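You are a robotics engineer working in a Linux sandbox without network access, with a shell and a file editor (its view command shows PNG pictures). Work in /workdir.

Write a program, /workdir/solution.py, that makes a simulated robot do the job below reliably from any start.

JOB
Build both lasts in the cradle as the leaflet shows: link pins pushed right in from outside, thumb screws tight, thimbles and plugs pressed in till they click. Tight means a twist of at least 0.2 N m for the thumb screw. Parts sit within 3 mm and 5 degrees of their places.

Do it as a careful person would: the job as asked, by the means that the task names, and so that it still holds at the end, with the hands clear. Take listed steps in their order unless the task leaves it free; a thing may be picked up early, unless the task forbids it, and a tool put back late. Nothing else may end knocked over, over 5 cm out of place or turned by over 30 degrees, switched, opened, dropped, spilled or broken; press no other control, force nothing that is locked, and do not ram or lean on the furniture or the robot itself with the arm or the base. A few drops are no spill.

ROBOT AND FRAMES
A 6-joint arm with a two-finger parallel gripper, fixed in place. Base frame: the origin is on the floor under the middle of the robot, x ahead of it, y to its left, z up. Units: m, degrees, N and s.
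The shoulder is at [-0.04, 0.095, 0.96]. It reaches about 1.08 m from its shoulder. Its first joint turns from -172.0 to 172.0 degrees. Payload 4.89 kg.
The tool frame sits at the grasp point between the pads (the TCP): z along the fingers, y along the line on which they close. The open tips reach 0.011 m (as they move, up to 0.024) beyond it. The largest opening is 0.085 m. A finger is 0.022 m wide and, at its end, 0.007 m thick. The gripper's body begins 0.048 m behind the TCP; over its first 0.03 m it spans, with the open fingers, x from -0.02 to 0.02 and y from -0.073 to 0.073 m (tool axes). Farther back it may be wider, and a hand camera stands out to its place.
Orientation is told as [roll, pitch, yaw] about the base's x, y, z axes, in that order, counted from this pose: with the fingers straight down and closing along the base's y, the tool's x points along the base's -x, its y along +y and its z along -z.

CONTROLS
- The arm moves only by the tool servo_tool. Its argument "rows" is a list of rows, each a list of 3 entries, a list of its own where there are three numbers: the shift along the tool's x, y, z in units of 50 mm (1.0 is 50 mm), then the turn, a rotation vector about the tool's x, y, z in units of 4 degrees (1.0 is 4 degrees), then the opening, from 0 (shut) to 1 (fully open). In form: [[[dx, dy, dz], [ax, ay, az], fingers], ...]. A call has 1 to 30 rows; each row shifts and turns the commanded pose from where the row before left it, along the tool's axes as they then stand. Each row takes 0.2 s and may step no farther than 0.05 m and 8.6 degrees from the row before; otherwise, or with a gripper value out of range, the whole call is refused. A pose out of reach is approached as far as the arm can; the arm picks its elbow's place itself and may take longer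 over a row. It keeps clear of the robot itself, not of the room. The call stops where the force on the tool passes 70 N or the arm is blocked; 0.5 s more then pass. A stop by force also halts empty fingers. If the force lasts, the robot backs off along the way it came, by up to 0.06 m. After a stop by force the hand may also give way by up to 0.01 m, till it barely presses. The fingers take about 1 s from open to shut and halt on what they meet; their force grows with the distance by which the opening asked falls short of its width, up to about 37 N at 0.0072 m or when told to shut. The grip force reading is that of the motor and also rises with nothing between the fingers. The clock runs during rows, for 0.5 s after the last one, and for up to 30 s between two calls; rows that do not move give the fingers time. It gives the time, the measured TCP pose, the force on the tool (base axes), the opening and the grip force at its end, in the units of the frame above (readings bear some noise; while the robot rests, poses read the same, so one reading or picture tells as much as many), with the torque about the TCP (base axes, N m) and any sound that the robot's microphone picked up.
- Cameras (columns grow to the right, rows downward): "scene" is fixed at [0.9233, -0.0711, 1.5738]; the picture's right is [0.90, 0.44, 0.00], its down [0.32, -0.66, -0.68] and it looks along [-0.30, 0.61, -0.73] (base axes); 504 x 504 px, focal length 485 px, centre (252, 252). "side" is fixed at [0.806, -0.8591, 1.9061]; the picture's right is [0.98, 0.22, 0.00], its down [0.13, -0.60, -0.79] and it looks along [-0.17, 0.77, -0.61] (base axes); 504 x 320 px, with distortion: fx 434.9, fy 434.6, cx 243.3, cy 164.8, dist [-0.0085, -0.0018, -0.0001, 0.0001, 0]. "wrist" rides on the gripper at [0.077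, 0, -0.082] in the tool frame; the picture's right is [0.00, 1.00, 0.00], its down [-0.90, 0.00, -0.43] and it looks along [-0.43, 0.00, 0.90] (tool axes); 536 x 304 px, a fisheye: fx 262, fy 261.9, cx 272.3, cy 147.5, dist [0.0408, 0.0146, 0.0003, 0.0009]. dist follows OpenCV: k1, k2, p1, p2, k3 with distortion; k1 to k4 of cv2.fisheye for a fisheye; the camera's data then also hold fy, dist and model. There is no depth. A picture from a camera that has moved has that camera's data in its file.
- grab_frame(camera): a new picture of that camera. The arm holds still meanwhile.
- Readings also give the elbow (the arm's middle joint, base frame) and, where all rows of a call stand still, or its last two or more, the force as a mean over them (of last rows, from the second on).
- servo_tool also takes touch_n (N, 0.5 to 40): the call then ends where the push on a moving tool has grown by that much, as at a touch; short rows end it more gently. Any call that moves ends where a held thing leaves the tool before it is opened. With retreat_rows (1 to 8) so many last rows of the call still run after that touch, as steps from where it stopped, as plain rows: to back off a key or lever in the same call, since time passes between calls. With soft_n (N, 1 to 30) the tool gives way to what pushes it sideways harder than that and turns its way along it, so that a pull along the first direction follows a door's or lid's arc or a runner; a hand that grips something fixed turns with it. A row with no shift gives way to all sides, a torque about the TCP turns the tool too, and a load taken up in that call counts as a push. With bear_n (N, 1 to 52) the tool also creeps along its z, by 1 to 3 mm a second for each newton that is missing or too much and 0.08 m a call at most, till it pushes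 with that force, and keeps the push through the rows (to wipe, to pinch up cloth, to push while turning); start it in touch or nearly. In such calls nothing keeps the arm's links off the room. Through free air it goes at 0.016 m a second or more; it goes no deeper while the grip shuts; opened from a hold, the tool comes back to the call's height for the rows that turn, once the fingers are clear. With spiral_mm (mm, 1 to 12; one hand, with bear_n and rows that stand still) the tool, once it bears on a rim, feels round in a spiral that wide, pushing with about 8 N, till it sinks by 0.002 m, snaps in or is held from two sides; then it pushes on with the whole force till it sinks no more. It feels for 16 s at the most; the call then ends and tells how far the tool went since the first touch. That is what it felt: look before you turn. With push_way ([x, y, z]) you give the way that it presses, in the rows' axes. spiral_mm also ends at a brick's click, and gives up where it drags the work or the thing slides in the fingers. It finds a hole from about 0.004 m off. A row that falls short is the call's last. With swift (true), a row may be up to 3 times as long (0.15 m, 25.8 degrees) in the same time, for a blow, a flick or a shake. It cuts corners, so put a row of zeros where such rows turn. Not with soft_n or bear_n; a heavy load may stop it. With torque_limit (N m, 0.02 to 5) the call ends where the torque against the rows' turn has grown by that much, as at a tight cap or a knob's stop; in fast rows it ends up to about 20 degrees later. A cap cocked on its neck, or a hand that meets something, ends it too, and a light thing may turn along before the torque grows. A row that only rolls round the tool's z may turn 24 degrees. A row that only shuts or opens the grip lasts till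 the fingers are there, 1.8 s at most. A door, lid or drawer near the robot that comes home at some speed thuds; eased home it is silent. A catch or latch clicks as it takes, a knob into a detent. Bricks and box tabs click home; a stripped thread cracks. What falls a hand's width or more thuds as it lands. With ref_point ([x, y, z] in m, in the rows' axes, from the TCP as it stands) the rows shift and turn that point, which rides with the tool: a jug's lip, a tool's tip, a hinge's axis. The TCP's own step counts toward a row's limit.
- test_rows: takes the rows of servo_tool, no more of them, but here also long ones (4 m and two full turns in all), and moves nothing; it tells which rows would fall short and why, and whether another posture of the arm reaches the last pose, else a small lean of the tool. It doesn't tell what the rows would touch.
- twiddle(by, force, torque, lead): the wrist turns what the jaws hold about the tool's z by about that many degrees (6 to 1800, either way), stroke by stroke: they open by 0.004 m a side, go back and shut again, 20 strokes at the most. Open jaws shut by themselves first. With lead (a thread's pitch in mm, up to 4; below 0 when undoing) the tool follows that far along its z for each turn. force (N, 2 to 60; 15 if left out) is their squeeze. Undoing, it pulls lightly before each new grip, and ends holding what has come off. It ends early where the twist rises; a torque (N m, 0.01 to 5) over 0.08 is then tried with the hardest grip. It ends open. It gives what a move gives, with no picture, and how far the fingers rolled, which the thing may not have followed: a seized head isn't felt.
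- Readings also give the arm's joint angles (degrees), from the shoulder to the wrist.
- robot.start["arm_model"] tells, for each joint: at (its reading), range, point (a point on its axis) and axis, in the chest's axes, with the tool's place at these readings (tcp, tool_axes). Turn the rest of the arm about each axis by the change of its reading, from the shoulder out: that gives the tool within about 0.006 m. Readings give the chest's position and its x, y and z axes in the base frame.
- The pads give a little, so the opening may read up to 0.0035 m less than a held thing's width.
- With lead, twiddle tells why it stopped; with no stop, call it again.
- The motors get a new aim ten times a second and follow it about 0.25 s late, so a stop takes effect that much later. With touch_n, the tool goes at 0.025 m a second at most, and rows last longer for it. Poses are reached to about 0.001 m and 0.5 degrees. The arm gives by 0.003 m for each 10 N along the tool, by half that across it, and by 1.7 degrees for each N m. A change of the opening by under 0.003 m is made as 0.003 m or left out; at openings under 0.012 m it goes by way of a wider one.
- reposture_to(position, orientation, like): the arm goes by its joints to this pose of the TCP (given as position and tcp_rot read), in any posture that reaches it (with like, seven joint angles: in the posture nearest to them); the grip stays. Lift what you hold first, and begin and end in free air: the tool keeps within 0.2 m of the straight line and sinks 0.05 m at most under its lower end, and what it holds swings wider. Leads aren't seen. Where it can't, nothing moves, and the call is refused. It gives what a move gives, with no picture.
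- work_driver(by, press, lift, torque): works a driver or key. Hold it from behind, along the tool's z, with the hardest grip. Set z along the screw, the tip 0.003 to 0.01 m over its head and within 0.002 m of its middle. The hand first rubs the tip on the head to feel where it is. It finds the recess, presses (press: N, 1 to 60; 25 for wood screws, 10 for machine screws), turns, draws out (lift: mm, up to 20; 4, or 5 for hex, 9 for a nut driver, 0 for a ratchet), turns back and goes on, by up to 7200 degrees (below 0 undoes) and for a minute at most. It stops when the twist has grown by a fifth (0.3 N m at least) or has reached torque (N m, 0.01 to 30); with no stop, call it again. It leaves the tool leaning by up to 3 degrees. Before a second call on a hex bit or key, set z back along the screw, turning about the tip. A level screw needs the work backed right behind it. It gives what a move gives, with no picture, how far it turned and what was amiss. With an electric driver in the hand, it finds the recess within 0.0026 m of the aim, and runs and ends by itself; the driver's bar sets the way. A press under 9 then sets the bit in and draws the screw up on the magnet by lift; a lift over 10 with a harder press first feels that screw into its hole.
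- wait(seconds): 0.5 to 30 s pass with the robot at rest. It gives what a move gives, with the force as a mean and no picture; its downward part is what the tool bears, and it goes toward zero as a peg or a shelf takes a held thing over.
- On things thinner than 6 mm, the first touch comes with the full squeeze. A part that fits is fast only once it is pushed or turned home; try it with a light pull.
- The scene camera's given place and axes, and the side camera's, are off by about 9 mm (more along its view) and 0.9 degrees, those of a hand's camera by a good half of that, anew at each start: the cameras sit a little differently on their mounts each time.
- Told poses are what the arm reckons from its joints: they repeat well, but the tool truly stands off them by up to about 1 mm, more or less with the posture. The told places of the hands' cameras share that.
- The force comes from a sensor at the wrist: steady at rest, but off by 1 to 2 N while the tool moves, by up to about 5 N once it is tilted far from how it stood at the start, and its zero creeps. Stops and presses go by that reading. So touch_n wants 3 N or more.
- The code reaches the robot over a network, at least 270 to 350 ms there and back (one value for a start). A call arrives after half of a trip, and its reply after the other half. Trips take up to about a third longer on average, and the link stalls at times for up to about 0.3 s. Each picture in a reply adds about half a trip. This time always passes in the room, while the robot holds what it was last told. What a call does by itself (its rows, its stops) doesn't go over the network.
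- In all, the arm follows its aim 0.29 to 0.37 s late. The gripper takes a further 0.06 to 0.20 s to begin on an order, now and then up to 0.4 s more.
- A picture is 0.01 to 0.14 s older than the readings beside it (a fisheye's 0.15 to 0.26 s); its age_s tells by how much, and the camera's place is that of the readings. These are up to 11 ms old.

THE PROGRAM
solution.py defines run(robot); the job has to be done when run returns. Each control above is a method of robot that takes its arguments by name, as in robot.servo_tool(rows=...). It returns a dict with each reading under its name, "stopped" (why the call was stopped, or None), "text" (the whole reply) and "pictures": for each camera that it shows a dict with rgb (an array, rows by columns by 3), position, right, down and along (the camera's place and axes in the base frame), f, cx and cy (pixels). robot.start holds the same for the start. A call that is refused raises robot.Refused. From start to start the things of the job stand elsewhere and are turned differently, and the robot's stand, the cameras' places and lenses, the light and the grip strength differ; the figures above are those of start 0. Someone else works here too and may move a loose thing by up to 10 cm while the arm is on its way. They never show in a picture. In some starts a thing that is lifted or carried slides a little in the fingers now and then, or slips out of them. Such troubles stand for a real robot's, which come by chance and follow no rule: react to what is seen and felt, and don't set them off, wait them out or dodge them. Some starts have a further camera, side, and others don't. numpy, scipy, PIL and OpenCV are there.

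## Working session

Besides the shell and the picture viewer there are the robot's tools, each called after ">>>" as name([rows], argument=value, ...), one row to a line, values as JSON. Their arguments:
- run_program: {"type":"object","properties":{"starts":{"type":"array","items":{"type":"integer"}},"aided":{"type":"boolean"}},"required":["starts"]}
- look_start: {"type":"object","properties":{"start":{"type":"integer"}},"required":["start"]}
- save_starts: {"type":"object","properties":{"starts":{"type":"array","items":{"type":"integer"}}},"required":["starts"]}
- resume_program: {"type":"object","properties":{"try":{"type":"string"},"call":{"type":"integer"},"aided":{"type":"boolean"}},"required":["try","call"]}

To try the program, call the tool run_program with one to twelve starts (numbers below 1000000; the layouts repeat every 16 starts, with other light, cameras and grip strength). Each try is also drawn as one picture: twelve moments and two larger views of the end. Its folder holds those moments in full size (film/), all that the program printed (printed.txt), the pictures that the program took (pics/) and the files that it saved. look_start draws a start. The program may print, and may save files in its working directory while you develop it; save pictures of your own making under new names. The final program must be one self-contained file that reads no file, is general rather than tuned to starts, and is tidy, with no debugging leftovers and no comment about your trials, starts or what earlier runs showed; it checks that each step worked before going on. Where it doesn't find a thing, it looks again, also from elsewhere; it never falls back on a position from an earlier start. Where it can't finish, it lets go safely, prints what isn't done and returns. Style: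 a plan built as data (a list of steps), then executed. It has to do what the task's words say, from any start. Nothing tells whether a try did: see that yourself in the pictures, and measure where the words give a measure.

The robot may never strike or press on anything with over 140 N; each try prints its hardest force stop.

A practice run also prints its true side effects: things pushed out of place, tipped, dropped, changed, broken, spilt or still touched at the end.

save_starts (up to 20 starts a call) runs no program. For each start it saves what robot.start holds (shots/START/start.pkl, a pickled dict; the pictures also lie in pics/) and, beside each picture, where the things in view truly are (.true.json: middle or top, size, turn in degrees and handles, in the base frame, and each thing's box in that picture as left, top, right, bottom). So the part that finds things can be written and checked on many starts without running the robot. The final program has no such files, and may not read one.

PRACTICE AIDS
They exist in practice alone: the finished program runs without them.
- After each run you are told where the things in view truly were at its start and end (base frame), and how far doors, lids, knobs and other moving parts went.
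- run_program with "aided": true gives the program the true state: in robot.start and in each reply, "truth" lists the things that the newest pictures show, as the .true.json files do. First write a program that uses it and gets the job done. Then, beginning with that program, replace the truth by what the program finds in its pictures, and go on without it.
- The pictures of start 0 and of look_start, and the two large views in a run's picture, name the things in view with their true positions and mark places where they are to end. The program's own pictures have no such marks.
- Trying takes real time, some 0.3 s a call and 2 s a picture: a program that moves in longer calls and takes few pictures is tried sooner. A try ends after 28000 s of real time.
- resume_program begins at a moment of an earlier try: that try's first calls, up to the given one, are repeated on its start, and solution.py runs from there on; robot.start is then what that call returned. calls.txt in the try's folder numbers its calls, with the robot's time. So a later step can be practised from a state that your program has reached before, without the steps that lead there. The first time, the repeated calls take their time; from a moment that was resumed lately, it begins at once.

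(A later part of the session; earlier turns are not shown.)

```bash
cd /workdir; cat src/e_bench.py
```

```text
# ---------------------------------------------------------------- getting about

CLEAR_HEIGHT = 0.13      # over the bench, for the empty hand
GROUND_GAP = 0.0008      # the least between the hand and the bench
CLEAR_OF_LEAFLET = 0.07  # in the cradle's x: the empty hand travels on the robot's side of this


def vantage(target, distance, yaw, pitch=10):
    """A frame of the tool in reach from which the camera looks at target."""
    for lean in np.arange(pitch, -31, -5):
        T = frame(yaw=yaw, pitch=lean) @ FINGERS_DOWN
        T[:3, 3] = target - T[:3, :3] @ (CAMERA_AT + distance * CAMERA_WAY)
        if in_reach(T):
            break
    return pulled_in(T)


def surroundings(x, y, leaflet_x):
    """The height over the bench that the leaflet and the neighbouring work may take up."""
    return np.maximum(np.clip((x - leaflet_x) / 0.55, 0, 0.4) * (abs(y) < 0.33), 0.16 * (abs(y) > 0.53))


class Obstacles:
    """Some things as they stand, for telling where the hand and its load have room."""

    def __init__(self, top, things, misses):
        self.top, self.chart, self.misses = top, Chart(top, 0.38, 0.6), misses
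        points = np.vstack([apply(thing.T, thing.shape.skin) for thing in things])
        self.points = points[points[:, 2] > top[2, 3] + 3 * MM]
        self.heights = np.zeros(self.chart.x.shape)
        np.maximum.at(self.heights, self.chart.cells(self.points), self.points[:, 2] - top[2, 3])
        beyond = surroundings(self.chart.x, self.chart.y, 0.15)
        self.relief = np.maximum(cv2.dilate(self.heights, np.ones((5, 5))), beyond)

    def headroom(self, points):
        """How far the lowest of each set of points is over what lies below it or close beside it."""
        return (points[..., 2] - self.top[2, 3] - self.relief[self.chart.cells(points)]).min(-1)

    def admit(self, T, *openings):
        """Whether the arm reaches T and touches nothing there, with the fingers at these openings in mm."""
        if not in_reach(T) or any(norm(offset(miss, T)) < 12 for miss in self.misses):
            return False
        boxes, corners = hand_boxes(*openings)
        corners, joints = apply(inv(self.top) @ T, corners), wrist_joints(T)
        x, y, z = np.vstack([corners[1], corners[2], apply(inv(self.top), joints) + WRIST_RADIUS * unit(X - Z)]).T
        if corners[..., 2].min() < GROUND_GAP or (z < surroundings(x, y, 0.18) + 0.006).any():
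            return False
        low = joints[joints[:, 2] < BENCH_Z + 0.22]
        if any(np.linalg.norm(self.points - joint, axis=1).min() < WRIST_RADIUS for joint in low):
            return False
        return not within(apply(inv(T), self.points) / MM + 1.2 * Z, boxes, 2.0)


class Bench:
    """Knows where the things are, and takes the hand about among them."""

    def __init__(self, hand):
        self.hand, self.things, self.cradle = hand, [], None
        self.held, self.in_hand = None, None
        self.misses = []  # frames of the tool at which it has just failed to grip something

    @property
    def top(self):
        return self.cradle @ mm(z=-CRADLE_Z)

    @property
    def load(self):
        """The frame of the held thing."""
        return self.hand.pose @ self.in_hand

    @property
    def carry_height(self):
        """How high the load goes over what lies below: it can't fall far, and a heavy one may slide down a little."""
        return 0.026 if self.held.kind in WOODEN else 0.014

    def loose(self, kind):
        return [thing for thing in self.things if thing.kind == kind and not thing.built]

    def others(self, *but):
        return [thing for thing in self.things if thing not in but]

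    def obstacles(self, *but):
        return Obstacles(self.top, self.others(*but), self.misses)

    def move(self, *goals, **options):
        if not self.hand.go(*goals, **options):
            raise Trouble(f"the arm did not get to where it was sent ({self.hand.stopped})")

    def raised(self, T):
        """T, lifted till the empty hand passes over the things on the bench."""
        level = max([BENCH_Z + CLEAR_HEIGHT] + [thing.corners[:, 2].max() + 0.02 for thing in self.things])
        lowest = min(apply(T, box((-11, 11), (-50, 50), (24,)))[:, 2].min(), wrist_joints(T)[:, 2].min() - WRIST_RADIUS)
        return pulled_in(shifted(T, Z * max(0, level - lowest)))

    def travel(self, goal, opening=None):
        """Takes the empty hand up, across clear of the leaflet, and down to goal."""
        start, end = self.raised(self.hand.aim), self.raised(goal)
        way = [start, end, end, goal]
        if self.cradle is not None and norm(offset(start, end)) > 50:
            ahead = self.cradle[:3, 0]
            way[1:1] = [shifted(T, -ahead * max(0, (T - self.cradle)[:3, 3] @ ahead - CLEAR_OF_LEAFLET))
                        for T in (start, end)]
        self.move(start, *way, opening=opening)

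    def look_from(self, T):
        self.travel(T, FULL_OPENING)
        return self.hand.look()

    def carry(self, T):
        """Takes the held thing to T by the lowest of some arcs, keeping close over the things below."""
        start, goal, room = self.hand.aim, T @ inv(self.in_hand), self.obstacles(self.held)
        grids = [np.mgrid[tuple(slice(low, high, 1j * math.ceil(1.5 + (high - low) / 22)) for low, high in ranges)]
                 for ranges in np.vstack([finger_boxes(self.hand.opening), BODY])]
        hull = np.vstack([grid.reshape(3, -1).T * MM for grid in grids]
                         + [apply(self.in_hand, self.held.shape.skin[::2])])
        path = [start] + between(start, goal, 0.016, 6)
        ball = WRIST_RADIUS * np.array([-Z, X - Z, -X - Z, Y - Z, -Y - Z])
        points = np.array([np.vstack([apply(U, hull), *(wrist_joints(U)[:, None] + ball)]) for U in path])
        lowest = np.array([apply(U @ self.in_hand, self.held.shape.corners)[:, 2].min() for U in path]) - self.top[2, 3]
        length, bulge = norm(goal[:2, 3] - start[:2, 3]), np.sin(np.linspace(0, np.pi, len(path)))
        arcs = []
        for a, b in itertools.product(np.linspace(-0.45, 0.45, 7), repeat=2):
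            shifts = np.outer(bulge, length * np.array([a, b, 0]))
            lifts = np.pad(self.carry_height - room.headroom(points + shifts[:, None]), 1, "edge")
            shifts[:, 2] = np.max([lifts[:-2], lifts[1:-1], lifts[2:]], 0)
            arc = [shifted(U, by) for U, by in zip(path, shifts)]
            brink = max(0, -0.14 - apply(inv(self.top), [U[:3, 3] for U in arc])[:, 0].min())
            cost = np.mean(lowest + shifts[:, 2]) + 0.05 * math.hypot(a, b) + brink + any(span(U) > 0.806 for U in arc)
            arcs.append((cost, arc))
        arc = [pulled_in(U) for U in min(arcs, key=lambda pair: pair[0])[1]]
        self.move(arc[0], *arc, arc[-1], goal, step=0.022)


# ---------------------------------------------------------------- finding things

class Finder(Bench):
    """Finds the things on the bench."""

    def __init__(self, hand):
        super().__init__(hand)
        self.usual_edges, self.lost_at, self.lost_in = None, None, []

    def find_cradle(self):
        """Finds the cradle and, by it, how the hand camera sits on its mount."""
        hand, fixed = self.hand, self.hand.robot.start["pictures"]
        places = [T for name in ("scene", "side") if name in fixed for _, T in cradle_candidates(View(fixed[name]))]
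        places += [frame(yaw=swing) @ frame((0.7, 0, BENCH_Z)) for swing in (45, 15, 75, -15, -45, -75)]
        for place in places:
            first = self.look_from(vantage(place[:3, 3], 0.40, heading(place), 15))
            found = [T for score, T in cradle_candidates(first) if score > 1.3]
            if not found:
                continue
            hand.white = hand.white * bench_white(first, found[0])
            views = [self.look_from(vantage(found[0][:3, 3], distance, heading(found[0]) + turn, pitch))
                     for turn, pitch, distance in ((0, -20, 0.3), (-45, 0, 0.26), (-90, 10, 0.26),
                                                   (45, 0, 0.26), (90, 10, 0.26), (115, 0, 0.26))]
            result = calibrate(views, found[0])
            if result.support > 0.75:
                hand.mount, self.cradle = nudge(result.values[:6]), result.T
                self.things = [Thing("cradle", self.cradle)] + [Thing("peg", self.cradle @ mm(x, y)) for x, y in PEGS]
                return
        raise Trouble("the cradle was not found")

    def missing(self):
        return PARTS - Counter(thing.kind for thing in self.things)

    def find_parts(self, views):
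        """Finds the wooden parts that stand upright on the bench."""
        self.things = [thing for thing in self.things if thing.built or thing.kind not in WOODEN]
        fits = [(result, kind) for kind in WOODEN if self.missing()[kind]
                for result in search(kind, views, Chart(self.top, 0.38, 0.6), 12)
                if result.support > 0.6 and result.merit > 0.9]
        for result, kind in sorted(fits, key=lambda pair: -pair[0].support):
            clear = all(overlap(SHAPES[kind], result.T, thing.shape, thing.T) < (0.05 if thing.kind in FLAT else 0.25)
                        for thing in self.things if thing.kind in WOODEN + FLAT)
            if clear and self.missing()[kind]:
                self.things.append(Thing(kind, result.T))

    def place_tray(self, tray, T):
        tray.T = T
        for thing in self.things:
            if thing.tray is tray:
                thing.T = T @ thing.in_tray

    def find_trays(self, views):
        """Finds both trays, each turned so that its plug and its screw are where they show."""
        def yellowness(T):
            spots = np.array([apply(T @ U, (0, 0, 0)) for kind, U in IN_TRAY if kind in ("plug", "thumb screw")])
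            return np.mean([has_colour(view.sample(uv), YELLOW)[k] for view in views for uv in [view.project(spots)]
                            for k in np.flatnonzero(view.shows(uv))] or [0])

        found = []
        for result in search("tray", views, Chart(self.top, 0.38, 0.6), 6):
            if result.support > 0.5 and all(norm(result.T[:3, 3] - turns[0][:3, 3]) > 0.1 for turns in found):
                found.append([result.T @ frame(yaw=turn) for turn in (0, 90, 180, 270)])
        for tray in self.loose("tray") if found else ():
            T = min(itertools.chain(*found), key=lambda T: norm(offset(tray.T, T)))
            if norm(offset(tray.T, T)) < 130:
                self.place_tray(tray, T)
        stocked = [T for turns in found for T in [max(turns, key=yellowness)] if yellowness(T) > 0.6]
        if not self.loose("tray") and len(stocked) >= 2:
            for tray in (Thing("tray", T) for T in stocked[:2]):
                self.things += [tray] + [Thing(kind, tray.T @ U, tray, U) for kind, U in IN_TRAY + TRAY_FITTINGS]

    def vacancies(self, kind):
        """The empty places in the trays for a kind of thing."""
        return [tray.T @ U for tray in self.loose("tray") for own, U in IN_TRAY
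                if own == kind and not any(thing.tray is tray and thing.in_tray is U for thing in self.things)]

    def views_of(self, point):
        """Close views of a point from all sides that the arm gets to."""
        room, wide = self.obstacles(), FULL_OPENING / MM
        stands = [self.raised(vantage(point, 0.22, heading(self.cradle) + yaw, pitch))
                  for yaw, pitch in ((-125, -5), (-65, -12), (0, -15), (0, 25), (65, -12), (125, -5))]
        return [self.look_from(T) for T in stands if room.admit(T, wide)]

    def examine(self, kind, point, things, hints=()):
        """The best fit for a thing that lies in any way near a point, or None; hints are frames that it may have."""
        def apart(T, U):
            return norm(apply(T, shape.middle) - apply(U, shape.middle))

        def possible(T):
            if any(apart(T, thing.T) < 5 * MM for thing in near if thing.kind == kind):
                return False
            return any(apart(T, hint) < 5 * MM for hint in hints) or not any(
                thing.shape.buries(apply(inv(thing.T) @ T, shape.skin[::3]), 3 * MM)
                for thing in near if thing.kind in WOODEN + FLAT)

        shape, near = SHAPES[kind], [thing for thing in things if norm(thing.middle - point) < thing.shape.radius + 0.1]
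        hints = [*hints, *(T for T in self.vacancies(kind) if norm(apply(T, shape.middle) - point) < 0.04)]
        views, turns = [view.behind(near) for view in self.views_of(point)], attitudes(kind)
        if len(views) < 2:
            return None
        found, likely = [], []
        least_score, least_count = {GREEN: (0.08, 150), STEEL: (0.15, 50), YELLOW: (0.35, 50)}[shape.colour]
        for _ in range(2):
            facing = [view for view in views if view.faces(point)]
            found += guesses(kind, point, facing if len(facing) > 2 else views, things, turns)
            found.sort(key=lambda pair: -pair[0])
            point, turns = apply(found[0][1], shape.middle), [shifted(T, -T[:3, 3]) for _, T in found[:80]]
        for score, T in found:  # the best few, and then some that are more and more unlike them
            if score > least_score and len(likely) < 8:
                likely += [T] * all(norm(offset(T, U)) > 5 * len(likely) for U in likely)
        levels = self.top[2, 3] + MM * np.array([0, CRADLE_Z, TRAY_Z, CRADLE_Z + SHELF_Z])
        return next((result for result in fit_lying(kind, likely + hints, views, levels)
                     if result.support > 0.5 and result.count > least_count and possible(result.T)), None)

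    def odd_places(self, kind, views):
        """The places where something shows that may be a thing of this kind, the likeliest first."""
        shape, room = SHAPES[kind], self.obstacles()
        chart, points = room.chart, room.chart.points(room.heights + 0.35 * shape.radius)
        odd = oddness(points, views, shape.colour, self.things)
        if shape.colour is STEEL:
            odd = np.maximum(odd - cv2.dilate(self.usual_edges, np.ones((3, 3))), 0)
        on_bench = (abs(chart.x) < 0.26) & (abs(chart.y) < 0.53)
        odd = cv2.GaussianBlur(odd * on_bench, (0, 0), 0.4 * shape.radius / chart.CELL)
        if self.lost_at is not None:
            odd /= 1 + (np.linalg.norm((points - self.lost_at)[..., :2], axis=-1) / 0.15) ** 2
        for _ in range(4):
            point = points[np.unravel_index(odd.argmax(), odd.shape)]
            yield point
            odd[np.linalg.norm((points - point)[..., :2], axis=-1) < max(shape.radius, 0.025)] = 0

    def find_stray(self, kind, views):
        """Finds a thing that has fallen: into the seat that it was over, or anywhere else."""
        def places():
            yield from [middle(T) for T in hints[:1]]
            yield from self.odd_places(kind, views)
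            if best:
                yield middle(best.T)

        def middle(T):
            return apply(T, SHAPES[kind].middle)

        best, hints = None, [T for lost, T in self.lost_in if lost == kind]
        for point in places():
            result = self.examine(kind, point, self.things, [T for T in hints if norm(middle(T) - point) < 0.06])
            if result:
                misses = sum(norm(T[:3, 3] - middle(result.T)) < 0.04 for T in self.misses)
                result.merit *= 0.5 ** misses
                best = max(result, best or result, key=lambda found: found.merit)
                if not misses and (result.support > 0.85 or result.support > 0.6 and result.count > 150):
                    break
        if best:
            self.things.append(Thing(kind, best.T))

    def survey(self):
        """Finds what is loose on the bench, looking from other sides while something is missing."""
        for turn in (25, 55, 80):
            aims = (0, 0.3, turn), (0, 0.3, -turn), (-0.06, 0, 0), (0, -0.3, turn), (0, -0.3, -turn)
            views = [self.look_from(vantage(apply(self.cradle, (x, y, 0)), 0.38, heading(self.cradle) + yaw))
                     for x, y, yaw in aims]
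            self.find_trays(views)
            self.find_parts(views)
            if not self.loose("tray"):
                continue
            if self.usual_edges is None:
                room = self.obstacles()
                self.usual_edges = oddness(room.chart.points(room.heights + 0.01), views, STEEL, self.things)
            for kind in self.missing().elements():
                self.find_stray(kind, views)
            if not self.missing():
                self.lost_at, self.lost_in = None, []
                return
        raise Trouble("not found: " + ", ".join(self.missing()))
```

```bash
cd /workdir; cat src/f_grips.py src/g_handling.py
```

```text
# ---------------------------------------------------------------- grips

@dataclass(frozen=True)
class Handling:
    """How a kind of thing is held and brought to its seat, in mm."""
    hold: tuple           # x and z of the finger tips in the thing's frame, for building it in
    width: float          # between the pads, there
    opening: float        # of the fingers on their way in and out
    pinches: tuple        # further places to hold it by, as (point, closing direction, width)
    rests: tuple          # groups of attitudes in which it stays on the bench, the handiest first
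    tip: tuple            # the point that has to find its place
    lead: float           # how far before its seat the thing may first touch
    aside: float = 0      # how far it keeps along x from its neighbour until then
    short: float = 0      # how far before its seat it is let go
    slack: float = 6      # how much earlier it may get there if it has slid in the fingers
    way: tuple = (0, 0, -1)


PIN_SLOPE = 5.06  # of a pin that lies on its head and its tip
UPRIGHT, ON_REAR, ON_FRONT, SLOPING = [frame()], [frame(pitch=-90)], [frame(pitch=90)], [frame(pitch=PIN_SLOPE)]
ON_SIDE, ON_FACE, ON_HEAD = [frame(roll=-97), frame(roll=97)], [frame(roll=90), frame(roll=-90)], [frame(roll=180)]
LYING = [mm(z=4, pitch=pitch) for pitch in (-90, 90)]  # a round thing is let go a little over the bench
FOREPART_HANDLING = Handling(
    hold=(66, 4), width=82, opening=85, rests=(UPRIGHT, ON_REAR, ON_SIDE), tip=(70, 0, 0), lead=24,
    pinches=(((66, 0, 13), Y, 82), ((104, 0, 18), Y, 77), ((13, 0, 20), Y, 55),
             ((38, 16, 25), Z, 50), ((38, -16, 25), Z, 50)))
HANDLING = {
    "left forepart": FOREPART_HANDLING,
    "right forepart": FOREPART_HANDLING,
    "heel part": Handling(
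        hold=(-55, 31), width=54, opening=72, rests=(UPRIGHT, ON_FRONT, ON_SIDE), tip=(-50, 0, 0), lead=24, aside=-2.5,
        pinches=(((-52, 0, 36), Y, 55), ((-16, 0, 30), Y, 53), ((-19, 14, 25), Z, 50), ((-19, -14, 25), Z, 50))),
    "cone block": Handling(
        hold=(38, 8), width=41, opening=62, rests=(UPRIGHT, ON_REAR, ON_SIDE), tip=(40, 0, 0), lead=21, aside=2.5,
        pinches=(((38, 0, 17), Y, 41), ((14, 0, 17), Y, 44), ((62, 0, 14), Y, 45),
                 ((30, 5, 22), Z, 45), ((30, -5, 22), Z, 45))),
    "link plate": Handling(
        hold=(0, -14), width=6, opening=20, rests=(UPRIGHT, ON_FACE), tip=(0, 0, -44), lead=32,
        pinches=(((0, 0, -22), X, 58), ((0, 0, -22), Z, 44), ((0, 0, -8), Y, 6), ((0, 0, -36), Y, 6),
                 ((20, 0, -22), Y, 6), ((-20, 0, -22), Y, 6))),
    "link pin": Handling(
        hold=(-1.5, -8), width=13.5, opening=24, rests=(SLOPING,), tip=(61, 0, 0), lead=52, slack=3, way=(1, 0, 0),
        pinches=(((6.5, 0, 0), Y, 13.5), ((30, 0, 0), Y, 5.5), ((30.5, 0, 0), X, 61))),
    "thumb screw": Handling(
        hold=(0, -10), width=26, opening=40, rests=(LYING, ON_HEAD), tip=(0, 0, -57), lead=25, short=5.5,
        pinches=(((0, 0, -6.5), Y, 26), ((0, 0, -24), Y, 14), ((0, 0, -28.5), Z, 57))),
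    "thimble": Handling(
        hold=(0, -9), width=21, opening=35, rests=(UPRIGHT, LYING, ON_HEAD), tip=(0, 0, -36), lead=34, short=7,
        pinches=(((0, 0, -3), Y, 21), ((0, 0, -20), Y, 13.6), ((0, 0, -18), Z, 36))),
    "plug": Handling(
        hold=(0, -6), width=16, opening=30, rests=(UPRIGHT, LYING, ON_HEAD), tip=(0, 0, -22), lead=15,
        short=4, slack=4, pinches=(((0, 0, -7), Y, 16), ((0, 0, -11), Z, 22), ((0, 0, -9.5), Y, 16))),
}
STEEPEST = 62  # the most that the tool leans


@dataclass(frozen=True, eq=False)
class Grip:
    T: np.ndarray    # the tool's frame in the thing's
    width: float
    opening: float
    cost: float
    usual: bool = False
    builds: bool = False
    swivel: np.ndarray = None  # how the closing pads turn a part that stands askew between them

    def lowest(self, T):
        """The height of the hand's lowest corner with the thing at T."""
        return apply(T @ self.T, hand_boxes(self.width, self.opening)[1])[..., 2].min()

    def fouls(self, shape):
        """Whether the thing is in the way of the hand that is to hold it."""
        before, after = (apply(inv(T), shape.skin) / MM
                         for T in (self.T if self.swivel is None else self.swivel @ self.T, self.T))
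        return not self.usual and (within(before, hand_boxes(self.opening)[0], 1)
                                   or within(after, finger_boxes(self.width * MM), -3))

    def has_room(self, T, room):
        tool = T @ self.T
        return in_reach(shifted(tool, 0.05 * Z)) and room.admit(tool, self.width, self.opening)


def from_above(x, z, width, pitch=0):
    """The tool's frame with the lowest corner of its finger tips at x and z, in mm."""
    corner = 11 * abs(math.sin(math.radians(pitch)))
    return mm(x, 0, z + corner, pitch=pitch) @ FINGERS_DOWN @ frame((0, 0, -tip_reach(width * MM)))


@functools.cache
def grips_of(kind):
    """All ways of holding a kind of thing: the usual ones, and those for a thing that is hard to get at."""
    how, wooden = HANDLING[kind], kind in WOODEN
    (x, z), ups = how.hold, (0, 7) if wooden else (0, 3, 4.5) if kind == "link pin" else (0,)
    grips = [Grip(from_above(x, z + up, how.width, pitch), how.width, how.opening, abs(pitch) + up - 100, True, True)
             for pitch in (0, -8, 8, -16) for up in ups]
    depths, sides = ((14, 7), (0, 6, -6)) if wooden else ((9, 6, 3.5, 1.2), (0, 5, -5, 9.5, -9.5))
    for rank, (point, closing, width) in enumerate(how.pinches):
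        opening, tip = min(width + (16 if wooden else 11), FULL_OPENING / MM), tip_reach(width * MM) / MM
        shifts = [(mm(side, 0, depth - tip, yaw=flip), 1.5 * (depths[0] - depth) + abs(side))
                  for depth, side, flip in itertools.product(depths, sides, (0, 180))]
        builds = rank == 0 and ROUND.get(kind) is Z
        frames = [mm(*point) @ spin(90 * np.cross(Y, closing)) @ frame(pitch=pitch) for pitch in np.arange(0, 360, 7.5)]
        plain = [Grip(T @ U, width, opening, cost + 15 * min(rank, 2), builds=builds)
                 for T in frames for U, cost in shifts]
        grips += plain
        for skew in (12, -12, 24, -24, 36, -36) if wooden and closing is Y else ():
            swivel = mm(*point, yaw=skew) @ inv(mm(*point))
            grips += [Grip(grip.T, width, FULL_OPENING / MM, grip.cost + 2 * abs(skew), swivel=swivel)
                      for grip in plain if grip.T[2, 2] < -0.45]
    return grips


def twins(kind, T):
    """Frames at which a thing lies just as it does at T."""
    if kind not in ROUND:
        return [T, T @ frame(yaw=180)] if kind == "link plate" else [T]
    axis, level = ROUND[kind], np.cross(Z, T[:3, :3] @ ROUND[kind]) @ T[:3, :3]
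    if norm(level) > 0.15:
        T = T @ spin(axis * math.degrees(math.atan2(np.cross(Y, level) @ axis, Y @ level)))
    return [T @ spin(axis * turn) for turn in (0, 180, 30, -30, 150, -150, 60, -60, 120, -120, 90, -90)]


def possible_grips(kind, T, goals, room, building):
    """The grips that have room at T and suit a goal's attitude, as (frame, grip, goal), the best first."""
    upright = stands(kind, T)
    grips = [grip for grip in grips_of(kind) if (grip.builds or not building) and (upright or grip.swivel is None)]
    axes, costs = np.array([grip.T[:3, :3] for grip in grips]), np.array([grip.cost for grip in grips])
    ways = []
    for (rank, twin), goal in itertools.product(enumerate(twins(kind, T)), goals):
        early, late = (angle(axes[:, :, 2] @ U[:3, :3].T, -Z) for U in (twin, goal))
        slope = abs(90 - angle(axes[:, :, 1] @ twin[:3, :3].T, Z))
        total = costs + (early ** 2 + late ** 2) / 100 + slope + 2 * rank
        usable = (np.maximum(early, late) < STEEPEST) & (slope < 46)
        ways += [(total[k], twin, grips[k], goal) for k in np.flatnonzero(usable)]
    for _, twin, grip, goal in sorted(ways, key=lambda way: way[0]):
        twin = twin if grip.swivel is None else twin @ grip.swivel
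        if (min(grip.lowest(twin), grip.lowest(goal)) > room.top[2, 3] + GROUND_GAP
                and grip.has_room(twin, room) and not grip.fouls(SHAPES[kind])):
            yield twin, grip, goal


def stands(kind, T):
    """Whether a wooden part stands upright on the bench."""
    return kind in WOODEN and angle(T[:3, 2], Z) < 1 and abs(T[2, 3] - BENCH_Z) < 3.5 * MM


def well_placed(kind, T):
    """Whether a thing lies so that its tilt is known well enough to build it in from there."""
    if kind == "link pin":
        return abs(angle(T[:3, 0], Z) - 90 - PIN_SLOPE) < 0.7
    return kind not in WOODEN or stands(kind, T)


def direct_move(kind, T, seat, room):
    """How a thing can go straight from T to its seat, as (its frame, grip, its frame in the seat), or None."""
    short = HANDLING[kind].short * MM * Z
    for twin, grip, _ in itertools.islice(possible_grips(kind, T, [seat], room, True), 150):
        for goal in twins(kind, seat) if ROUND.get(kind) is Z else [seat]:
            if in_reach(shifted(goal @ grip.T, 0.05 * Z)) if grip.usual else grip.has_room(shifted(goal, short), room):
                return twin, grip, goal
    return None


def resting(kind, attitude, room):
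    """The frame of a thing that rests in some attitude at the height of the bench, with its middle over the origin."""
    T = attitude @ frame(-SHAPES[kind].middle)
    return shifted(T, Z * (room.top[2, 3] + attitude[2, 3] - apply(T, SHAPES[kind].corners)[:, 2].min()))


def free_spots(kind, T, rest, room):
    """Frames at which a thing that rests so would be clear of all else, the handiest first."""
    shape, chart = SHAPES[kind], room.chart
    taken = (room.relief > 0) | (chart.x < -0.21) | (abs(chart.y) > 0.47)
    space = cv2.distanceTransform(np.uint8(~taken), cv2.DIST_L2, 5) * chart.CELL
    chosen = (space > 0.02) & (chart.x < 0.11) & (np.indices(space.shape) % 4 == 0).all(0)
    places = chart.points(0)[chosen] * (1, 1, 0)
    distances = np.linalg.norm(places - apply(T, shape.middle) * (1, 1, 0), axis=1)
    costs = distances - 2.5 * np.minimum(space[chosen], shape.radius + 0.05)
    turns = sorted((frame(yaw=heading(chart.T) + yaw) @ rest for yaw in range(0, 360, 30)),
                   key=lambda U: norm(offset(T, U)[3:]))
    for place in places[costs.argsort()]:
        for spot in (shifted(U, place) for U in turns):
            if space[chart.cells(apply(spot, shape.skin))].min() > 0.008:
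                yield spot


def detour(kind, T, seat, room, rests):
    """A move to the bench from where a thing can go on to its seat, by way of handier rests if need be, or None."""
    for level, attitudes in enumerate(rests):
        goals = [resting(kind, attitude, room) for attitude in attitudes]
        for twin, grip, rest in itertools.islice(possible_grips(kind, T, goals, room, False), 0, 25, 4):
            spots = itertools.islice(free_spots(kind, twin, rest, room), 600)
            for spot in itertools.islice((spot for spot in spots if grip.has_room(spot, room)), 0, 40, 3):
                if (seat is None or well_placed(kind, spot) and direct_move(kind, spot, seat, room)
                        or detour(kind, spot, seat, room, rests[:level])):
                    return twin, grip, spot
    return None


# ---------------------------------------------------------------- taking and placing

IN_FINGERS = (8, 3, 8, 3, 8, 3)  # how far a held part may shift and turn, in mm and degrees


class Handler(Finder):
    """Takes things up, carries them and puts them in."""

    def __init__(self, hand):
        super().__init__(hand)
        self.grip, self.width, self.seen_in_hand = None, None, None

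    def lose(self, thing, seat=None):
        """Forgets where a thing is, so that the next survey looks for it: first in this seat."""
        how = HANDLING[thing.kind]
        self.things.remove(thing)
        self.lost_at = thing.middle
        if seat is not None:
            outs = np.arange(how.short, how.lead - 5, 7) if how.way[0] else {0, how.short}
            self.lost_in = [(thing.kind, seat @ frame(-np.array(how.way) * out * MM)) for out in outs]

    def inspect(self, thing):
        """Goes over a thing and measures where it lies."""
        how = HANDLING[thing.kind]
        if thing.unsure:
            result = self.examine(thing.kind, thing.middle, self.others(thing), [thing.T])
            if not result:
                self.lose(thing)
                raise Trouble(f"the {thing.kind} is not where it was put")
            thing.T, thing.unsure = result.T, False
        if not (thing.tray or stands(thing.kind, thing.T)):
            return
        tool = thing.T @ from_above(*how.hold, how.width)
        if abs(last_joint(tool)) > 160:
            tool = tool @ frame(yaw=180)
        self.travel(pulled_in(shifted(tool, 0.1 * Z)), how.opening * MM)
        view = self.hand.look()
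        if thing.tray:
            result = locate(thing.tray.shape, thing.tray.T, [view], (5, 5, 0, 0, 0, 3), 5)
            self.place_tray(thing.tray, result.T)
        else:
            result = locate(thing.shape, shifted(thing.T, Z * (self.top[2, 3] - thing.T[2, 3])), [view])
            thing.T = result.T
        if result.support < 0.6:
            raise Trouble(f"the {thing.kind} is not where it was")

    def miss(self, thing, tool, what):
        """Backs off from a grip that has failed."""
        self.hand.go(tool @ mm(z=-45), step=0.01)
        self.misses.append(tool)
        self.lose(thing)
        raise Trouble(f"the fingers {what} the {thing.kind}")

    def take(self, thing, grip):
        hand, tool = self.hand, thing.T @ grip.T
        near = tool @ mm(z=-45)
        if norm(offset(hand.aim, near)[3:]) > 10 or norm((near - hand.aim)[:2, 3]) > 0.02:
            self.travel(self.raised(near), grip.opening * MM)
        if not hand.go(near, tool, opening=grip.opening * MM, step=0.005, touch_n=6):
            if norm(offset(hand.pose, tool)[:3]) > 3:
                self.miss(thing, tool, "met something on their way to")
            hand.shift(Z * (0.5 * MM + tip_reach(grip.width * MM) - tip_reach(grip.opening * MM)))
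        hand.grip(0)
        if abs(hand.opening / MM - grip.width) > (8 if thing.kind in WOODEN else 3):
            hand.grip(grip.opening * MM)
            self.miss(thing, tool, "did not close on")
        # The pads centre the thing and square it up.
        self.in_hand = nudge(offset(hand.pose, tool) * (1, 0, 1, 0, 1, 0)) @ inv(grip.T)
        self.held, self.grip, self.width, self.seen_in_hand, thing.tray = thing, grip, hand.opening, None, None
        if grip.usual and stands(thing.kind, thing.T):
            view = hand.look()
            self.in_hand = inv(hand.pose) @ locate(thing.shape, thing.T, [view], (2, 2, 0, 0, 0, 0.3), 6).T
            self.seen_in_hand = inv(hand.pose) @ locate(thing.shape, self.load, [view], IN_FINGERS, 3).T

    def holding(self):
        """Whether the load is still there. A wooden part tapers, so the fingers close a little if it slides."""
        return not self.hand.slipped and self.hand.opening > self.width - (12 if self.held.kind in WOODEN else 4) * MM

    def check_hold(self):
        if not self.holding():
            raise Trouble(f"the {self.held.kind} slipped out of the fingers")

    def watch_load(self, view):
        """Follows a held wooden part if it has slid in the fingers."""
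        self.check_hold()
        if self.seen_in_hand is not None:
            unmoved = locate(self.held.shape, self.load, [view], (0.2,) * 6, 2)
            result = locate(self.held.shape, self.hand.pose @ self.seen_in_hand, [view], IN_FINGERS, 16)
            if result.support > max(0.5, unmoved.support + 0.28):
                seen = inv(self.hand.pose) @ result.T
                self.in_hand, self.seen_in_hand = seen @ inv(self.seen_in_hand) @ self.in_hand, seen

    @staticmethod
    def to_go(kind, T, seat):
        """How far the tip of a thing at T is before its place in a seat, and how far beside the way in, in mm."""
        tip, way = np.array(HANDLING[kind].tip) * MM, seat[:3, :3] @ HANDLING[kind].way
        miss = (apply(seat, tip) - apply(T, tip)) / MM
        return miss @ way, norm(np.cross(miss, way))

    def entered(self, kind, T, seat):
        """Whether a piece of hardware at T is part of the way into a seat."""
        how, (left, beside) = HANDLING[kind], self.to_go(kind, T, seat)
        askew = angle(T[:3, :3] @ how.way, seat[:3, :3] @ how.way)
        return kind not in WOODEN and left < how.lead - 6 and beside < 4 and askew < 8

    def line_up(self, T, way):
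        """Brings the held thing to T, its tip as true across the way in as the arm can."""
        hand, tip = self.hand, np.array(HANDLING[self.held.kind].tip) * MM
        hand.go(T @ inv(self.in_hand), step=0.01)
        for _ in range(2):
            self.check_hold()
            miss = apply(T, tip) - apply(self.load, tip)
            miss -= way * (miss @ way)
            if np.abs(miss).max() < 0.5 * MM:
                break
            hand.shift(miss)

    def bear_on(self, seat, way, **feel):
        """Pushes the held thing along a way for as long as it yields, and tells how far it still has to go."""
        while True:
            before = self.to_go(self.held.kind, self.load, seat)[0]
            self.hand.go(rest=3, bear_n=7, push_way=(way @ self.hand.pose[:3, :3]).tolist(), **feel)
            self.check_hold()
            left, beside = self.to_go(self.held.kind, self.load, seat)
            if feel or left > before - 1 or left < HANDLING[self.held.kind].short + 2.5:
                return left, beside

    def put_in(self, seat):
        """Slides the held thing into its seat, feeling round for it if it stops short."""
        hand, kind = self.hand, self.held.kind
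        how = HANDLING[kind]
        way = seat[:3, :3] @ how.way
        before = shifted(seat, -way * how.lead * MM)
        if how.aside and not hand.go(before @ mm(how.aside) @ inv(self.in_hand), step=0.005, touch_n=5):
            raise Trouble(f"the {kind} met something on its way down")
        for spiral in (4, 6):
            if not self.entered(kind, self.load, seat):
                self.line_up(before, way)
            hand.shift(way * (self.to_go(kind, self.load, seat)[0] - how.short + 2.5) * MM, step=0.0015, touch_n=5)
            self.check_hold()
            if self.to_go(kind, self.load, seat)[0] < how.short + 2.5:
                return
            if kind in WOODEN and locate(self.held.shape, seat, [hand.look()], (2, 2, 0, 0, 0, 1), 5).support > 0.7:
                return  # it has slid down in the fingers
            for feel in ({}, {"spiral_mm": spiral}):
                left, beside = self.bear_on(seat, way, **feel)
                if left < how.short + how.slack and beside < spiral + 2:
                    return
            hand.shift(-way * max(how.lead - left, 3) * MM, step=0.003)
        raise Trouble(f"the {kind} does not go in")

    def let_go(self, T):
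        hand, thing, self.held = self.hand, self.held, None
        thing.T = T
        hand.grip(self.grip.opening * MM)
        away = hand.aim @ mm(z=-45)
        hand.go(away, self.raised(away), step=0.025)
        return thing

    def set_down(self, spot):
        self.carry(shifted(spot, self.carry_height * Z))
        self.hand.shift(-(self.carry_height + 0.005) * Z, step=0.0015, touch_n=4)
        self.check_hold()
        thing = self.let_go(spot)
        thing.unsure = not stands(thing.kind, spot)

    def make_room(self, thing, seat):
        """Moves aside one of the loose parts that keep the fingers from a thing."""
        def gap(other):
            return np.linalg.norm(other.corners[:, None] - apply(thing.T, thing.shape.skin[::4]), axis=2).min()

        def no_help(other):
            return not detour(thing.kind, thing.T, seat, self.obstacles(thing, other), HANDLING[thing.kind].rests)

        near = [other for kind in HANDLING for other in self.loose(kind) if other is not thing and gap(other) < 0.06]
        for other in sorted(near, key=lambda other: (no_help(other), other.kind == "thumb screw", gap(other))):
            self.inspect(other)
            move = detour(other.kind, other.T, None, self.obstacles(other), HANDLING[other.kind].rests)
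            if move:
                other.T, grip, spot = move
                self.take(other, grip)
                thing.unsure = not (thing.tray or stands(thing.kind, thing.T))  # it may have leant on the other
                return self.set_down(spot)
        self.misses.append(frame(thing.middle))
        self.lose(thing)
        raise Trouble(f"the {thing.kind} can't be gripped where it lies")

    def fetch(self, kind, side, seat):
        """Takes up a loose thing so that it can go to a seat, and tells the frame that it is to have there."""
        thing = max(self.loose(kind), key=lambda thing: (not (thing.tray or stands(kind, thing.T)),
                                                         side * thing.middle @ self.cradle[:3, 1]))
        for _ in range(6):
            self.inspect(thing)
            room = self.obstacles(thing)
            ready = thing.tray or self.entered(kind, thing.T, seat) or well_placed(kind, thing.T)
            direct = ready and direct_move(kind, thing.T, seat, room)
            move = direct or detour(kind, thing.T, seat, room, HANDLING[kind].rests)
            if not move:
                self.make_room(thing, seat)
                continue
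            thing.T, grip, goal = move
            self.take(thing, grip)
            if direct:
                return goal
            self.set_down(goal)
        raise Trouble(f"the {kind} does not come to lie so that it can be built in")

    def free_hand(self, seat=None):
        """Sets down what the hand still holds, or notes that it has slipped, and lifts the hand clear."""
        hand, thing = self.hand, self.held
        if thing and self.holding():
            room = self.obstacles(thing)
            attitude = min(itertools.chain(UPRIGHT, *HANDLING[thing.kind].rests), key=lambda U: (U @ self.grip.T)[2, 2])
            for spot in free_spots(thing.kind, self.load, resting(thing.kind, attitude, room), room):
                if self.grip.has_room(spot, room):
                    return self.set_down(spot)
        if thing:
            self.let_go(self.load)
            self.lose(thing, seat if seat is not None and norm(offset(seat, thing.T)[:3]) < 75 else None)
        hand.go(self.raised(hand.aim))
```

```bash
cd /workdir; cat src/h_job.py src/i_run.py; cat dev/t75.py
```

```text
# ---------------------------------------------------------------- the job

SIDES = {LEFT: "left", RIGHT: "right"}
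FOREPART = {side: f"{name} forepart" for side, name in SIDES.items()}
TWIST = 0.35  # N m, for the thumb screws
# Where a last is pinched: x, y (outwards) and z of the middle between the finger tips, and the width there, in mm.
PINCHES = {"joint": (0, 0, 44, 48), "front pin": (10, 7.3, 32, 68.5), "rear pin": (-10, 7, 32, 66),
           "toe": (100, -2.2, 23, 72.5), "heel": (-60, 0, 40, 50.5)}


class Builder(Handler):
    """The steps of the leaflet."""

    def __init__(self, hand):
        super().__init__(hand)
        self.bound_for, self.latest = None, None

    def part(self, kind, side):
        kind = FOREPART[side] if kind == "forepart" else kind
        return next((thing for thing in self.things if thing.side == side and thing.kind == kind), None)

    def nominal(self, side):
        return self.cradle @ mm(JOINT_X, side * LAST_Y)

    def joint(self, side):
        """The frame in the middle of the link plate's slot."""
        rear = apply(self.part("heel part", side).T, (-0.029, 0, 0))
        front = apply(self.part("forepart", side).T, (0.029, 0, 0))
        return frame((rear + front) / 2, math.degrees(math.atan2(*(front - rear)[1::-1])))

    def seat(self, kind, side, host):
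        """Where a thing belongs, going by the parts that are in."""
        if host is None:
            return self.nominal(side) @ mm(-0.5)
        base = self.joint(side) if host == "joint" else self.part(host, side).T
        if kind == "heel part":
            return self.nominal(side) @ mm(offset(self.nominal(side), base)[0] - 0.5)
        if kind == "link pin":
            x, y = (PIN_X, 40.5) if host == "forepart" else (-PIN_X, 39.5)
            return base @ mm(x, side * y, PIN_Z, yaw=-90 * side)
        return base @ {"link plate": mm(z=66), "cone block": mm(CONE_X, 0, SHELF_Z), "thumb screw": mm(SCREW_X, 0, 101),
                       "thimble": mm(THIMBLE_X, 0, 101), "plug": mm(PLUG_X, side * PLUG_Y, 51)}[kind]

    def measure(self, side, *views):
        """Refines the frames of a last's forepart and heel part, and gives those that don't show where they were."""
        covers = [thing.corners for thing in self.things
                  if thing.built and thing.kind not in ("heel part", *FOREPART.values())]
        if self.held:
            covers.append(apply(self.load, self.held.shape.corners))
        views, unseen = [view.without(covers) for view in views], []
        for part in filter(None, (self.part("forepart", side), self.part("heel part", side))):
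            result = locate(part.shape, part.T, views, (2, 2, 0, 0, 0, 1.5), 5)
            if result.count > 20 and result.support > 0.4:
                part.T = result.T
            else:
                unseen.append(part)
        return unseen

    def look_at_last(self, side):
        """Measures a last: by its slot, or by both of its ends once the cone block covers that."""
        views = []
        for x in (-45, 10) if self.part("cone block", side) else (10,):
            target = self.nominal(side) @ mm(x, 0, SHELF_Z)
            self.travel(vantage(target[:3, 3], 0.17, heading(target), 15), 0.06)
            views.append(self.hand.look())
        return self.measure(side, *views)

    def undo(self, thing, why):
        """Gives up a thing that has turned out not to be in its seat."""
        self.lose(thing, thing.T)
        raise Trouble(f"the {thing.kind} {why}")

    def build_in(self, side, kind, host=None):
        """Fetches a thing and puts it into its seat in a last; host is the part that the seat is in."""
        kind = FOREPART[side] if kind == "forepart" else kind
        how, seat = HANDLING[kind], self.seat(kind, side, host)
        self.bound_for = seat
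        turn = inv(seat) @ self.fetch(kind, side, seat)
        if not self.entered(kind, self.load, seat):
            hover = 52 if kind in WOODEN else how.lead + 6
            self.carry(seat @ mm(how.aside) @ frame(-np.array(how.way) * hover * MM) @ turn)
            view = self.hand.look()
            self.watch_load(view)
            if how.short:
                self.measure(side, view)
                seat = self.seat(kind, side, host)
        self.hand.clicks = 0
        self.put_in(seat @ turn)
        self.latest = thing = self.let_go(seat)
        thing.built, thing.side, self.misses = True, side, []
        if kind in WOODEN and thing in self.look_at_last(side):
            self.undo(thing, "is not in its place")

    def square_up(self, side, *places):
        """Pinches a last at some places. That brings it to the middle of its pegs and drives a pin right in."""
        hand = self.hand
        for place in places:
            self.look_at_last(side)
            x, y, z, width = PINCHES[place]
            pinched = self.part("forepart" if x > 0 else "heel part", side).T if x else self.joint(side)
            ahead = offset(self.nominal(side), pinched)[0]
            tool = self.nominal(side) @ mm(ahead, side * y) @ from_above(x, z, width)
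            wide = min((width + 15) * MM, FULL_OPENING)
            self.travel(shifted(tool, 0.035 * Z), wide)
            if not hand.go(tool, step=0.003, touch_n=5):
                raise Trouble(f"the fingers met something at the {place}")
            hand.grip((width - 5) * MM)
            felt = hand.opening / MM
            if abs(ahead) > 0.7:
                hand.shift(-ahead * MM * self.cradle[:3, 0], step=0.0005, touch_n=10)
            hand.grip(wide)
            if abs(felt - width) > 3:
                raise Trouble(f"the last measures {felt:.0f} mm at the {place} instead of {width:.0f}")
        self.look_at_last(side)

    def push_home(self, side, place):
        """Drives the pin that has just been set in right home."""
        try:
            self.square_up(side, place)
        except Trouble as trouble:
            self.undo(self.latest, f"is not right in: {trouble}")

    def tighten(self, side):
        """Turns the screw that has just been set in till it takes the twist."""
        hand, screw = self.hand, self.latest
        self.travel(screw.T @ from_above(0, 25, 26), 0.038)
        rolled = 0
        for _ in range(5):
            down = min(rolled / 360 * THREAD_PITCH, 5)
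            self.move(screw.T @ from_above(0, -5 - down, 26), opening=0.038, step=0.005)
            rolled += hand.twiddle(600, TWIST)
            if "torque asked for" in (hand.stopped or "") and rolled > 1000:
                return
        self.undo(screw, f"of the {SIDES[side]} last does not come tight")

    def press(self, side):
        """Presses the plug or thimble that has just been set in home, with the shut finger tips."""
        hand, thing = self.hand, self.latest
        top = thing.T @ from_above(0, 0, 0)
        self.travel(shifted(top, 0.03 * Z))
        hand.grip(0)
        for push in (28, 40):
            if hand.go(shifted(top, 0.004 * Z), step=0.002, touch_n=push):
                hand.shift(-0.019 * Z, step=0.001, touch_n=push)
            proud = (hand.pose[2, 3] - top[2, 3]) / MM
            hand.go(shifted(top, 0.03 * Z), step=0.01)
            if hand.clicks and abs(proud) < 3:
                return
        if abs(proud) > 1.5:
            self.undo(thing, f"of the {SIDES[side]} last does not click in")

    def check_last(self, side):
        """Squares a last up, and checks that it stands in its place."""
        self.square_up(side, "heel", "toe", "rear pin", "front pin")
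        for part in (self.part("forepart", side), self.part("heel part", side)):
            miss = offset(self.nominal(side) @ frame(part.shape.middle), part.T @ frame(part.shape.middle))
            shift, turn = norm(miss[:2]), norm(miss[3:])
            if shift > 2.8 or turn > 4:
                raise Trouble(f"the {part.kind} stands {shift:.1f} mm and {turn:.1f} degrees off its place")

    def recover(self):
        """Frees the hand, and looks anew where everything is."""
        self.free_hand(self.bound_for)
        if self.cradle is not None:
            self.survey()
            for side in (LEFT, RIGHT):
                if self.part("forepart", side):
                    self.look_at_last(side)


# ---------------------------------------------------------------- the plan

ATTEMPTS = 5

# The leaflet's steps. Each is done on the left last and then on the right one: (what it is for, its actions).
# An action is a method of Builder with the arguments that follow the side.
LEAFLET = [
    ("set in the {} forepart", [(Builder.build_in, "forepart")]),
    ("set in the {} heel part", [(Builder.build_in, "heel part", "forepart"), (Builder.square_up, "joint")]),
    ("put in the {} link plate", [(Builder.build_in, "link plate", "joint"), (Builder.square_up, "joint")]),
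    ("push in the {} front pin", [(Builder.build_in, "link pin", "forepart"), (Builder.push_home, "front pin")]),
    ("push in the {} rear pin", [(Builder.build_in, "link pin", "heel part"), (Builder.push_home, "rear pin")]),
    ("set on the {} cone block", [(Builder.build_in, "cone block", "joint")]),
    ("tighten the {} thumb screw", [(Builder.build_in, "thumb screw", "forepart"), (Builder.tighten,)]),
    ("press in the {} plug", [(Builder.build_in, "plug", "forepart"), (Builder.press,)]),
    ("press in the {} thimble", [(Builder.build_in, "thimble", "heel part"), (Builder.press,)]),
    ("square up the {} last", [(Builder.check_last,)]),
]


def make_plan():
    """All steps in their order, as (what it is for, [(action, arguments...), ...])."""
    plan = [("find the cradle", [(Builder.find_cradle,)]), ("find the parts", [(Builder.survey,)])]
    for (text, actions), (side, name) in itertools.product(LEAFLET, SIDES.items()):
        plan.append((text.format(name), [(action, side, *details) for action, *details in actions]))
    return plan


def carry_out(builder, actions):
    """Does one step. After a trouble it looks again and goes on; from the top if the step's part is not in."""
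    done, count = 0, sum(thing.built for thing in builder.things)
    for attempt in range(ATTEMPTS):
        try:
            if attempt:
                builder.recover()
            if sum(thing.built for thing in builder.things) == count:
                done = 0
            for action, *details in actions[done:]:
                action(builder, *details)
                done += 1
            return True
        except (Trouble, builder.hand.robot.Refused, ValueError, cv2.error) as trouble:
            print(f"Trouble: {trouble}")
    return False


def run(robot):
    builder, plan = Builder(Hand(robot)), make_plan()
    while plan and carry_out(builder, plan[0][1]):
        plan.pop(0)
    for _ in range(2):
        with contextlib.suppress(Trouble, robot.Refused):
            builder.free_hand()
            break
    print("Not done: " + "; ".join(text for text, _ in plan) if plan else "Both lasts are built.")
# planner on fallen wooden parts
exec(open('t62.py').read().split("if __name__")[0])
def att(d):
    d=unit(np.array(d,float)); ax=np.cross(d,-Z)
    return frame(roll=180) if norm(ax)<1e-3 and d[2]>0 else spin(angle(d,-Z)*unit(ax))
ATT={'cone block':dict(side=(0,-.92,.39),side2=(0,.92,.39),back=(.49,0,.87),rear=(-1,0,0)),
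     'heel part':dict(side=(-.04,-.99,.16),slope=(.75,0,.66),front=(1,0,0),back=(-1,0,0),top=(0,0,1)),
     'right forepart':dict(s130=(.29,-.71,.64),s130b=(.2,.75,.63),top=(-.1,0,.99),t161=(.33,0,.94),s143=(.34,-.5,.8),rear=(-1,0,0),s63=(-.18,.87,-.45))}
def scene(rng,kind0,a):
    k=rng.integers(16); b=world(k); steps=[(a[0][1],FOREPART[a[0][1]] if a[0][2]=='forepart' else a[0][2],(a[0][3:] or [None])[0]) for _,a in make_plan()[2:20]]
    i=rng.choice([j for j,s in enumerate(steps) if s[1]==kind0])
    for side,kind,host in steps[:i+1]:
        seat=b.seat(kind,side,host); t=max(b.loose(kind),key=lambda t:side*t.middle@b.cradle[:3,1])
        if (side,kind,host)==steps[i]: break
        t.T=seat; t.built=True; t.side=side; t.tray=None
    t.tray=None; room=b.obstacles(t); home=t.middle
    for _ in range(2000):
        f=rng.uniform(.1,.9); p=home*f+(1-f)*seat[:3,3]+rng.normal(0,.05,3); p[2]=0
        U=shifted(resting(kind,frame(yaw=rng.uniform(0,360))@att(ATT[kind][a]),room),p); q=apply(U,t.shape.skin); l=apply(inv(b.cradle),q)
        hs=room.heights[room.chart.cells(q)]
        if l[:,0].min()<-.233 or l[:,0].max()>.17: continue
        if (q[:,2]-room.top[2,3]>hs-1e-4).all(): break
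    t.T=U
    return k,b,t,seat,room
def next_move(kind,T,seat,room):
    return detour(kind,T,seat,room,HANDLING[kind].rests) if 'way_out' not in globals() else way_out(kind,T,seat,room)
if __name__=='__main__':
    rng=np.random.default_rng(int(sys.argv[1])); res=Counter(); only=sys.argv[3:]
    opts=[(k,a) for k in ATT for a in ATT[k] if not only or f'{k[:4]}/{a}' in only or k[:4] in only]
    for trial in range(int(sys.argv[2])):
        kind,a=opts[trial%len(opts)]; k,b,t,seat,room=scene(rng,kind,a); t0=time.time()
        m=describe(t,next_move(kind,t.T,seat,room))
        res[kind[:4],a,m[0]]+=1
        print(k,kind[:4],a,cc(b,t.middle),round(wrap(heading(t.T)-45)),m,f'{time.time()-t0:.0f}s',flush=True)
    for r in sorted(res.items()): print(r)
```

```bash
cd /workdir; cat /tmp/ed.py; cat dev/t62.py | head -40; nproc; cat dev/drop2.py
```

```text
import glob
S={f:open(f).read() for f in sorted(glob.glob('/workdir/src/*.py'))}
def rep(old,new):
    hits=[f for f in S if old in S[f]]
    assert len(hits)==1 and S[hits[0]].count(old)==1,(hits,old)
    S[hits[0]]=S[hits[0]].replace(old,new)
def between(a,b):
    f=[f for f in S if a in S[f]][0]; s=S[f]; i=s.index(a); return s[i:s.index(b,i)]
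def save():
    for f,s in S.items(): open(f,'w').write(s)
exec(open('lib.py').read())
import json,sys
R=frame(yaw=45); CR=pickle.load(open('cradles.pkl','rb'))
class H: pass
def world(k):
    c=np.array([*[(832,25),(732,75),(782,-75),(782,25),(782,75),(782,75),(682,125),(782,25),(782,-25),(732,-25),(782,-25),(832,25),(732,25),(782,-75),(732,125),(782,75)][k],748.])
    b=Builder(H()); b.cradle=R@frame(c*MM); b.things=[Thing("cradle", b.cradle)] + [Thing("peg", b.cradle @ mm(x, y)) for x, y in PEGS]
    tr=json.load(open(glob.glob(f'../shots/{k}/pics/*scene.true.json')[0]))['things']
    for t in tr:
        if t['name'] in WOODEN:
            T=frame((*t['centre'][:2],BENCH_Z),t['yaw'])@frame(-SHAPES[t['name']].middle*(1,1,0)); b.things.append(Thing(t['name'],T))
        if t['name']=='link plate':
            T=frame((*t['centre'][:2],BENCH_Z),t['yaw'])@frame(yaw=0)
            best=None
            for turn in (0,90,180,270):
                U=T@frame(yaw=turn)@mm(30.3,49); 
                d=min(norm((apply(U,(.045,.045,0))-q['centre'])[:2]) for q in tr if q['name']=='thumb screw')
                if best is None or d<best[0]: best=(d,U)
            tray=Thing('tray',best[1]); b.things += [tray] + [Thing(kind, tray.T @ U, tray, U) for kind, U in IN_TRAY + TRAY_FITTINGS]
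    return b
def cc(b,p): return (apply(inv(b.cradle),p)*1e3).round().astype(int).tolist()
def describe(t,m):
    if not m: return 'X'
    tw,g,goal=m; return f"detour lean {angle((tw@g.T)[:3,2],-Z):.0f} w{g.width} skew {0 if g.swivel is None else heading(g.swivel):.0f} span {span(tw@g.T):.3f} low {(g.lowest(tw)-BENCH_Z)*1e3:.0f}"
def plan(b,verbose=True):
    out=[]
    for text,actions in make_plan()[2:20]:
        _,side,kind,*host=actions[0]; kind=FOREPART[side] if kind=='forepart' else kind
        seat=b.seat(kind,side,host[0] if host else None)
        if not b.loose(kind): out.append((text,'absent')); continue
        t=max(b.loose(kind),key=lambda t:side*t.middle@b.cradle[:3,1]); room=b.obstacles(t)
        d=direct_move(kind,t.T,seat,room)
        if not d: out.append((text,cc(b,t.middle),round(heading(t.T)-45),describe(t,detour(kind,t.T,seat,room,HANDLING[kind].rests))))
        elif d[1].cost>-100 and verbose: out.append((text,cc(b,t.middle),d[1].cost,round(span(d[0]@d[1].T),3)))
        t.T=seat; t.built=True; t.side=side; t.tray=None
    return out
if __name__=='__main__':
    for k in range(16):
        b=world(k); print(k,cc(b,(0,0,0))[:2],dict(b.missing()),plan(b))
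2
# ---- lab: let go of the load on purpose over the lasts, to practise the recovery
DROP = dict(steps=(12, 13), times=3, seed=0)
_move = Bench.move
_done = Counter()
def move(self, *goals, **options):
    if sys._getframe(1).f_code.co_name == 'carry' and sys._getframe(2).f_code.co_name == 'build_in' and CUR['step'] in DROP['steps'] and _done[CUR['step']] < DROP['times']:
        _done[CUR['step']] += 1
        rng = np.random.default_rng([int(abs(self.cradle[0, 3])*1e5), CUR['step'], DROP['seed'], _done[CUR['step']]]); h = self.hand
        ds = np.array([norm((g-goals[-1])[:2, 3]) for g in goals]); want = rng.choice([0, 0.012, 0.025, 0.04, 0.055, 0.07])
        k = max(2, int(np.flatnonzero(ds <= want + 1e-6)[0]))
        _move(self, *goals[:k+1], **options)
        h.go(shifted(h.aim, 0.003*Z) @ mm(rng.uniform(-4, 4), rng.uniform(-3, 3), yaw=rng.uniform(-5, 5)))
        m = apply(self.load, self.held.shape.middle); log('DROP', self.held.kind, f'[{CUR["spy"].n}]', k, len(goals), 'at', _c(m))
        h.go(opening=min(0.085, self.width+0.014), rest=3); h.slipped = True
        raise Trouble('dropped for practice')
    _move(self, *goals, **options)
Bench.move = move
```

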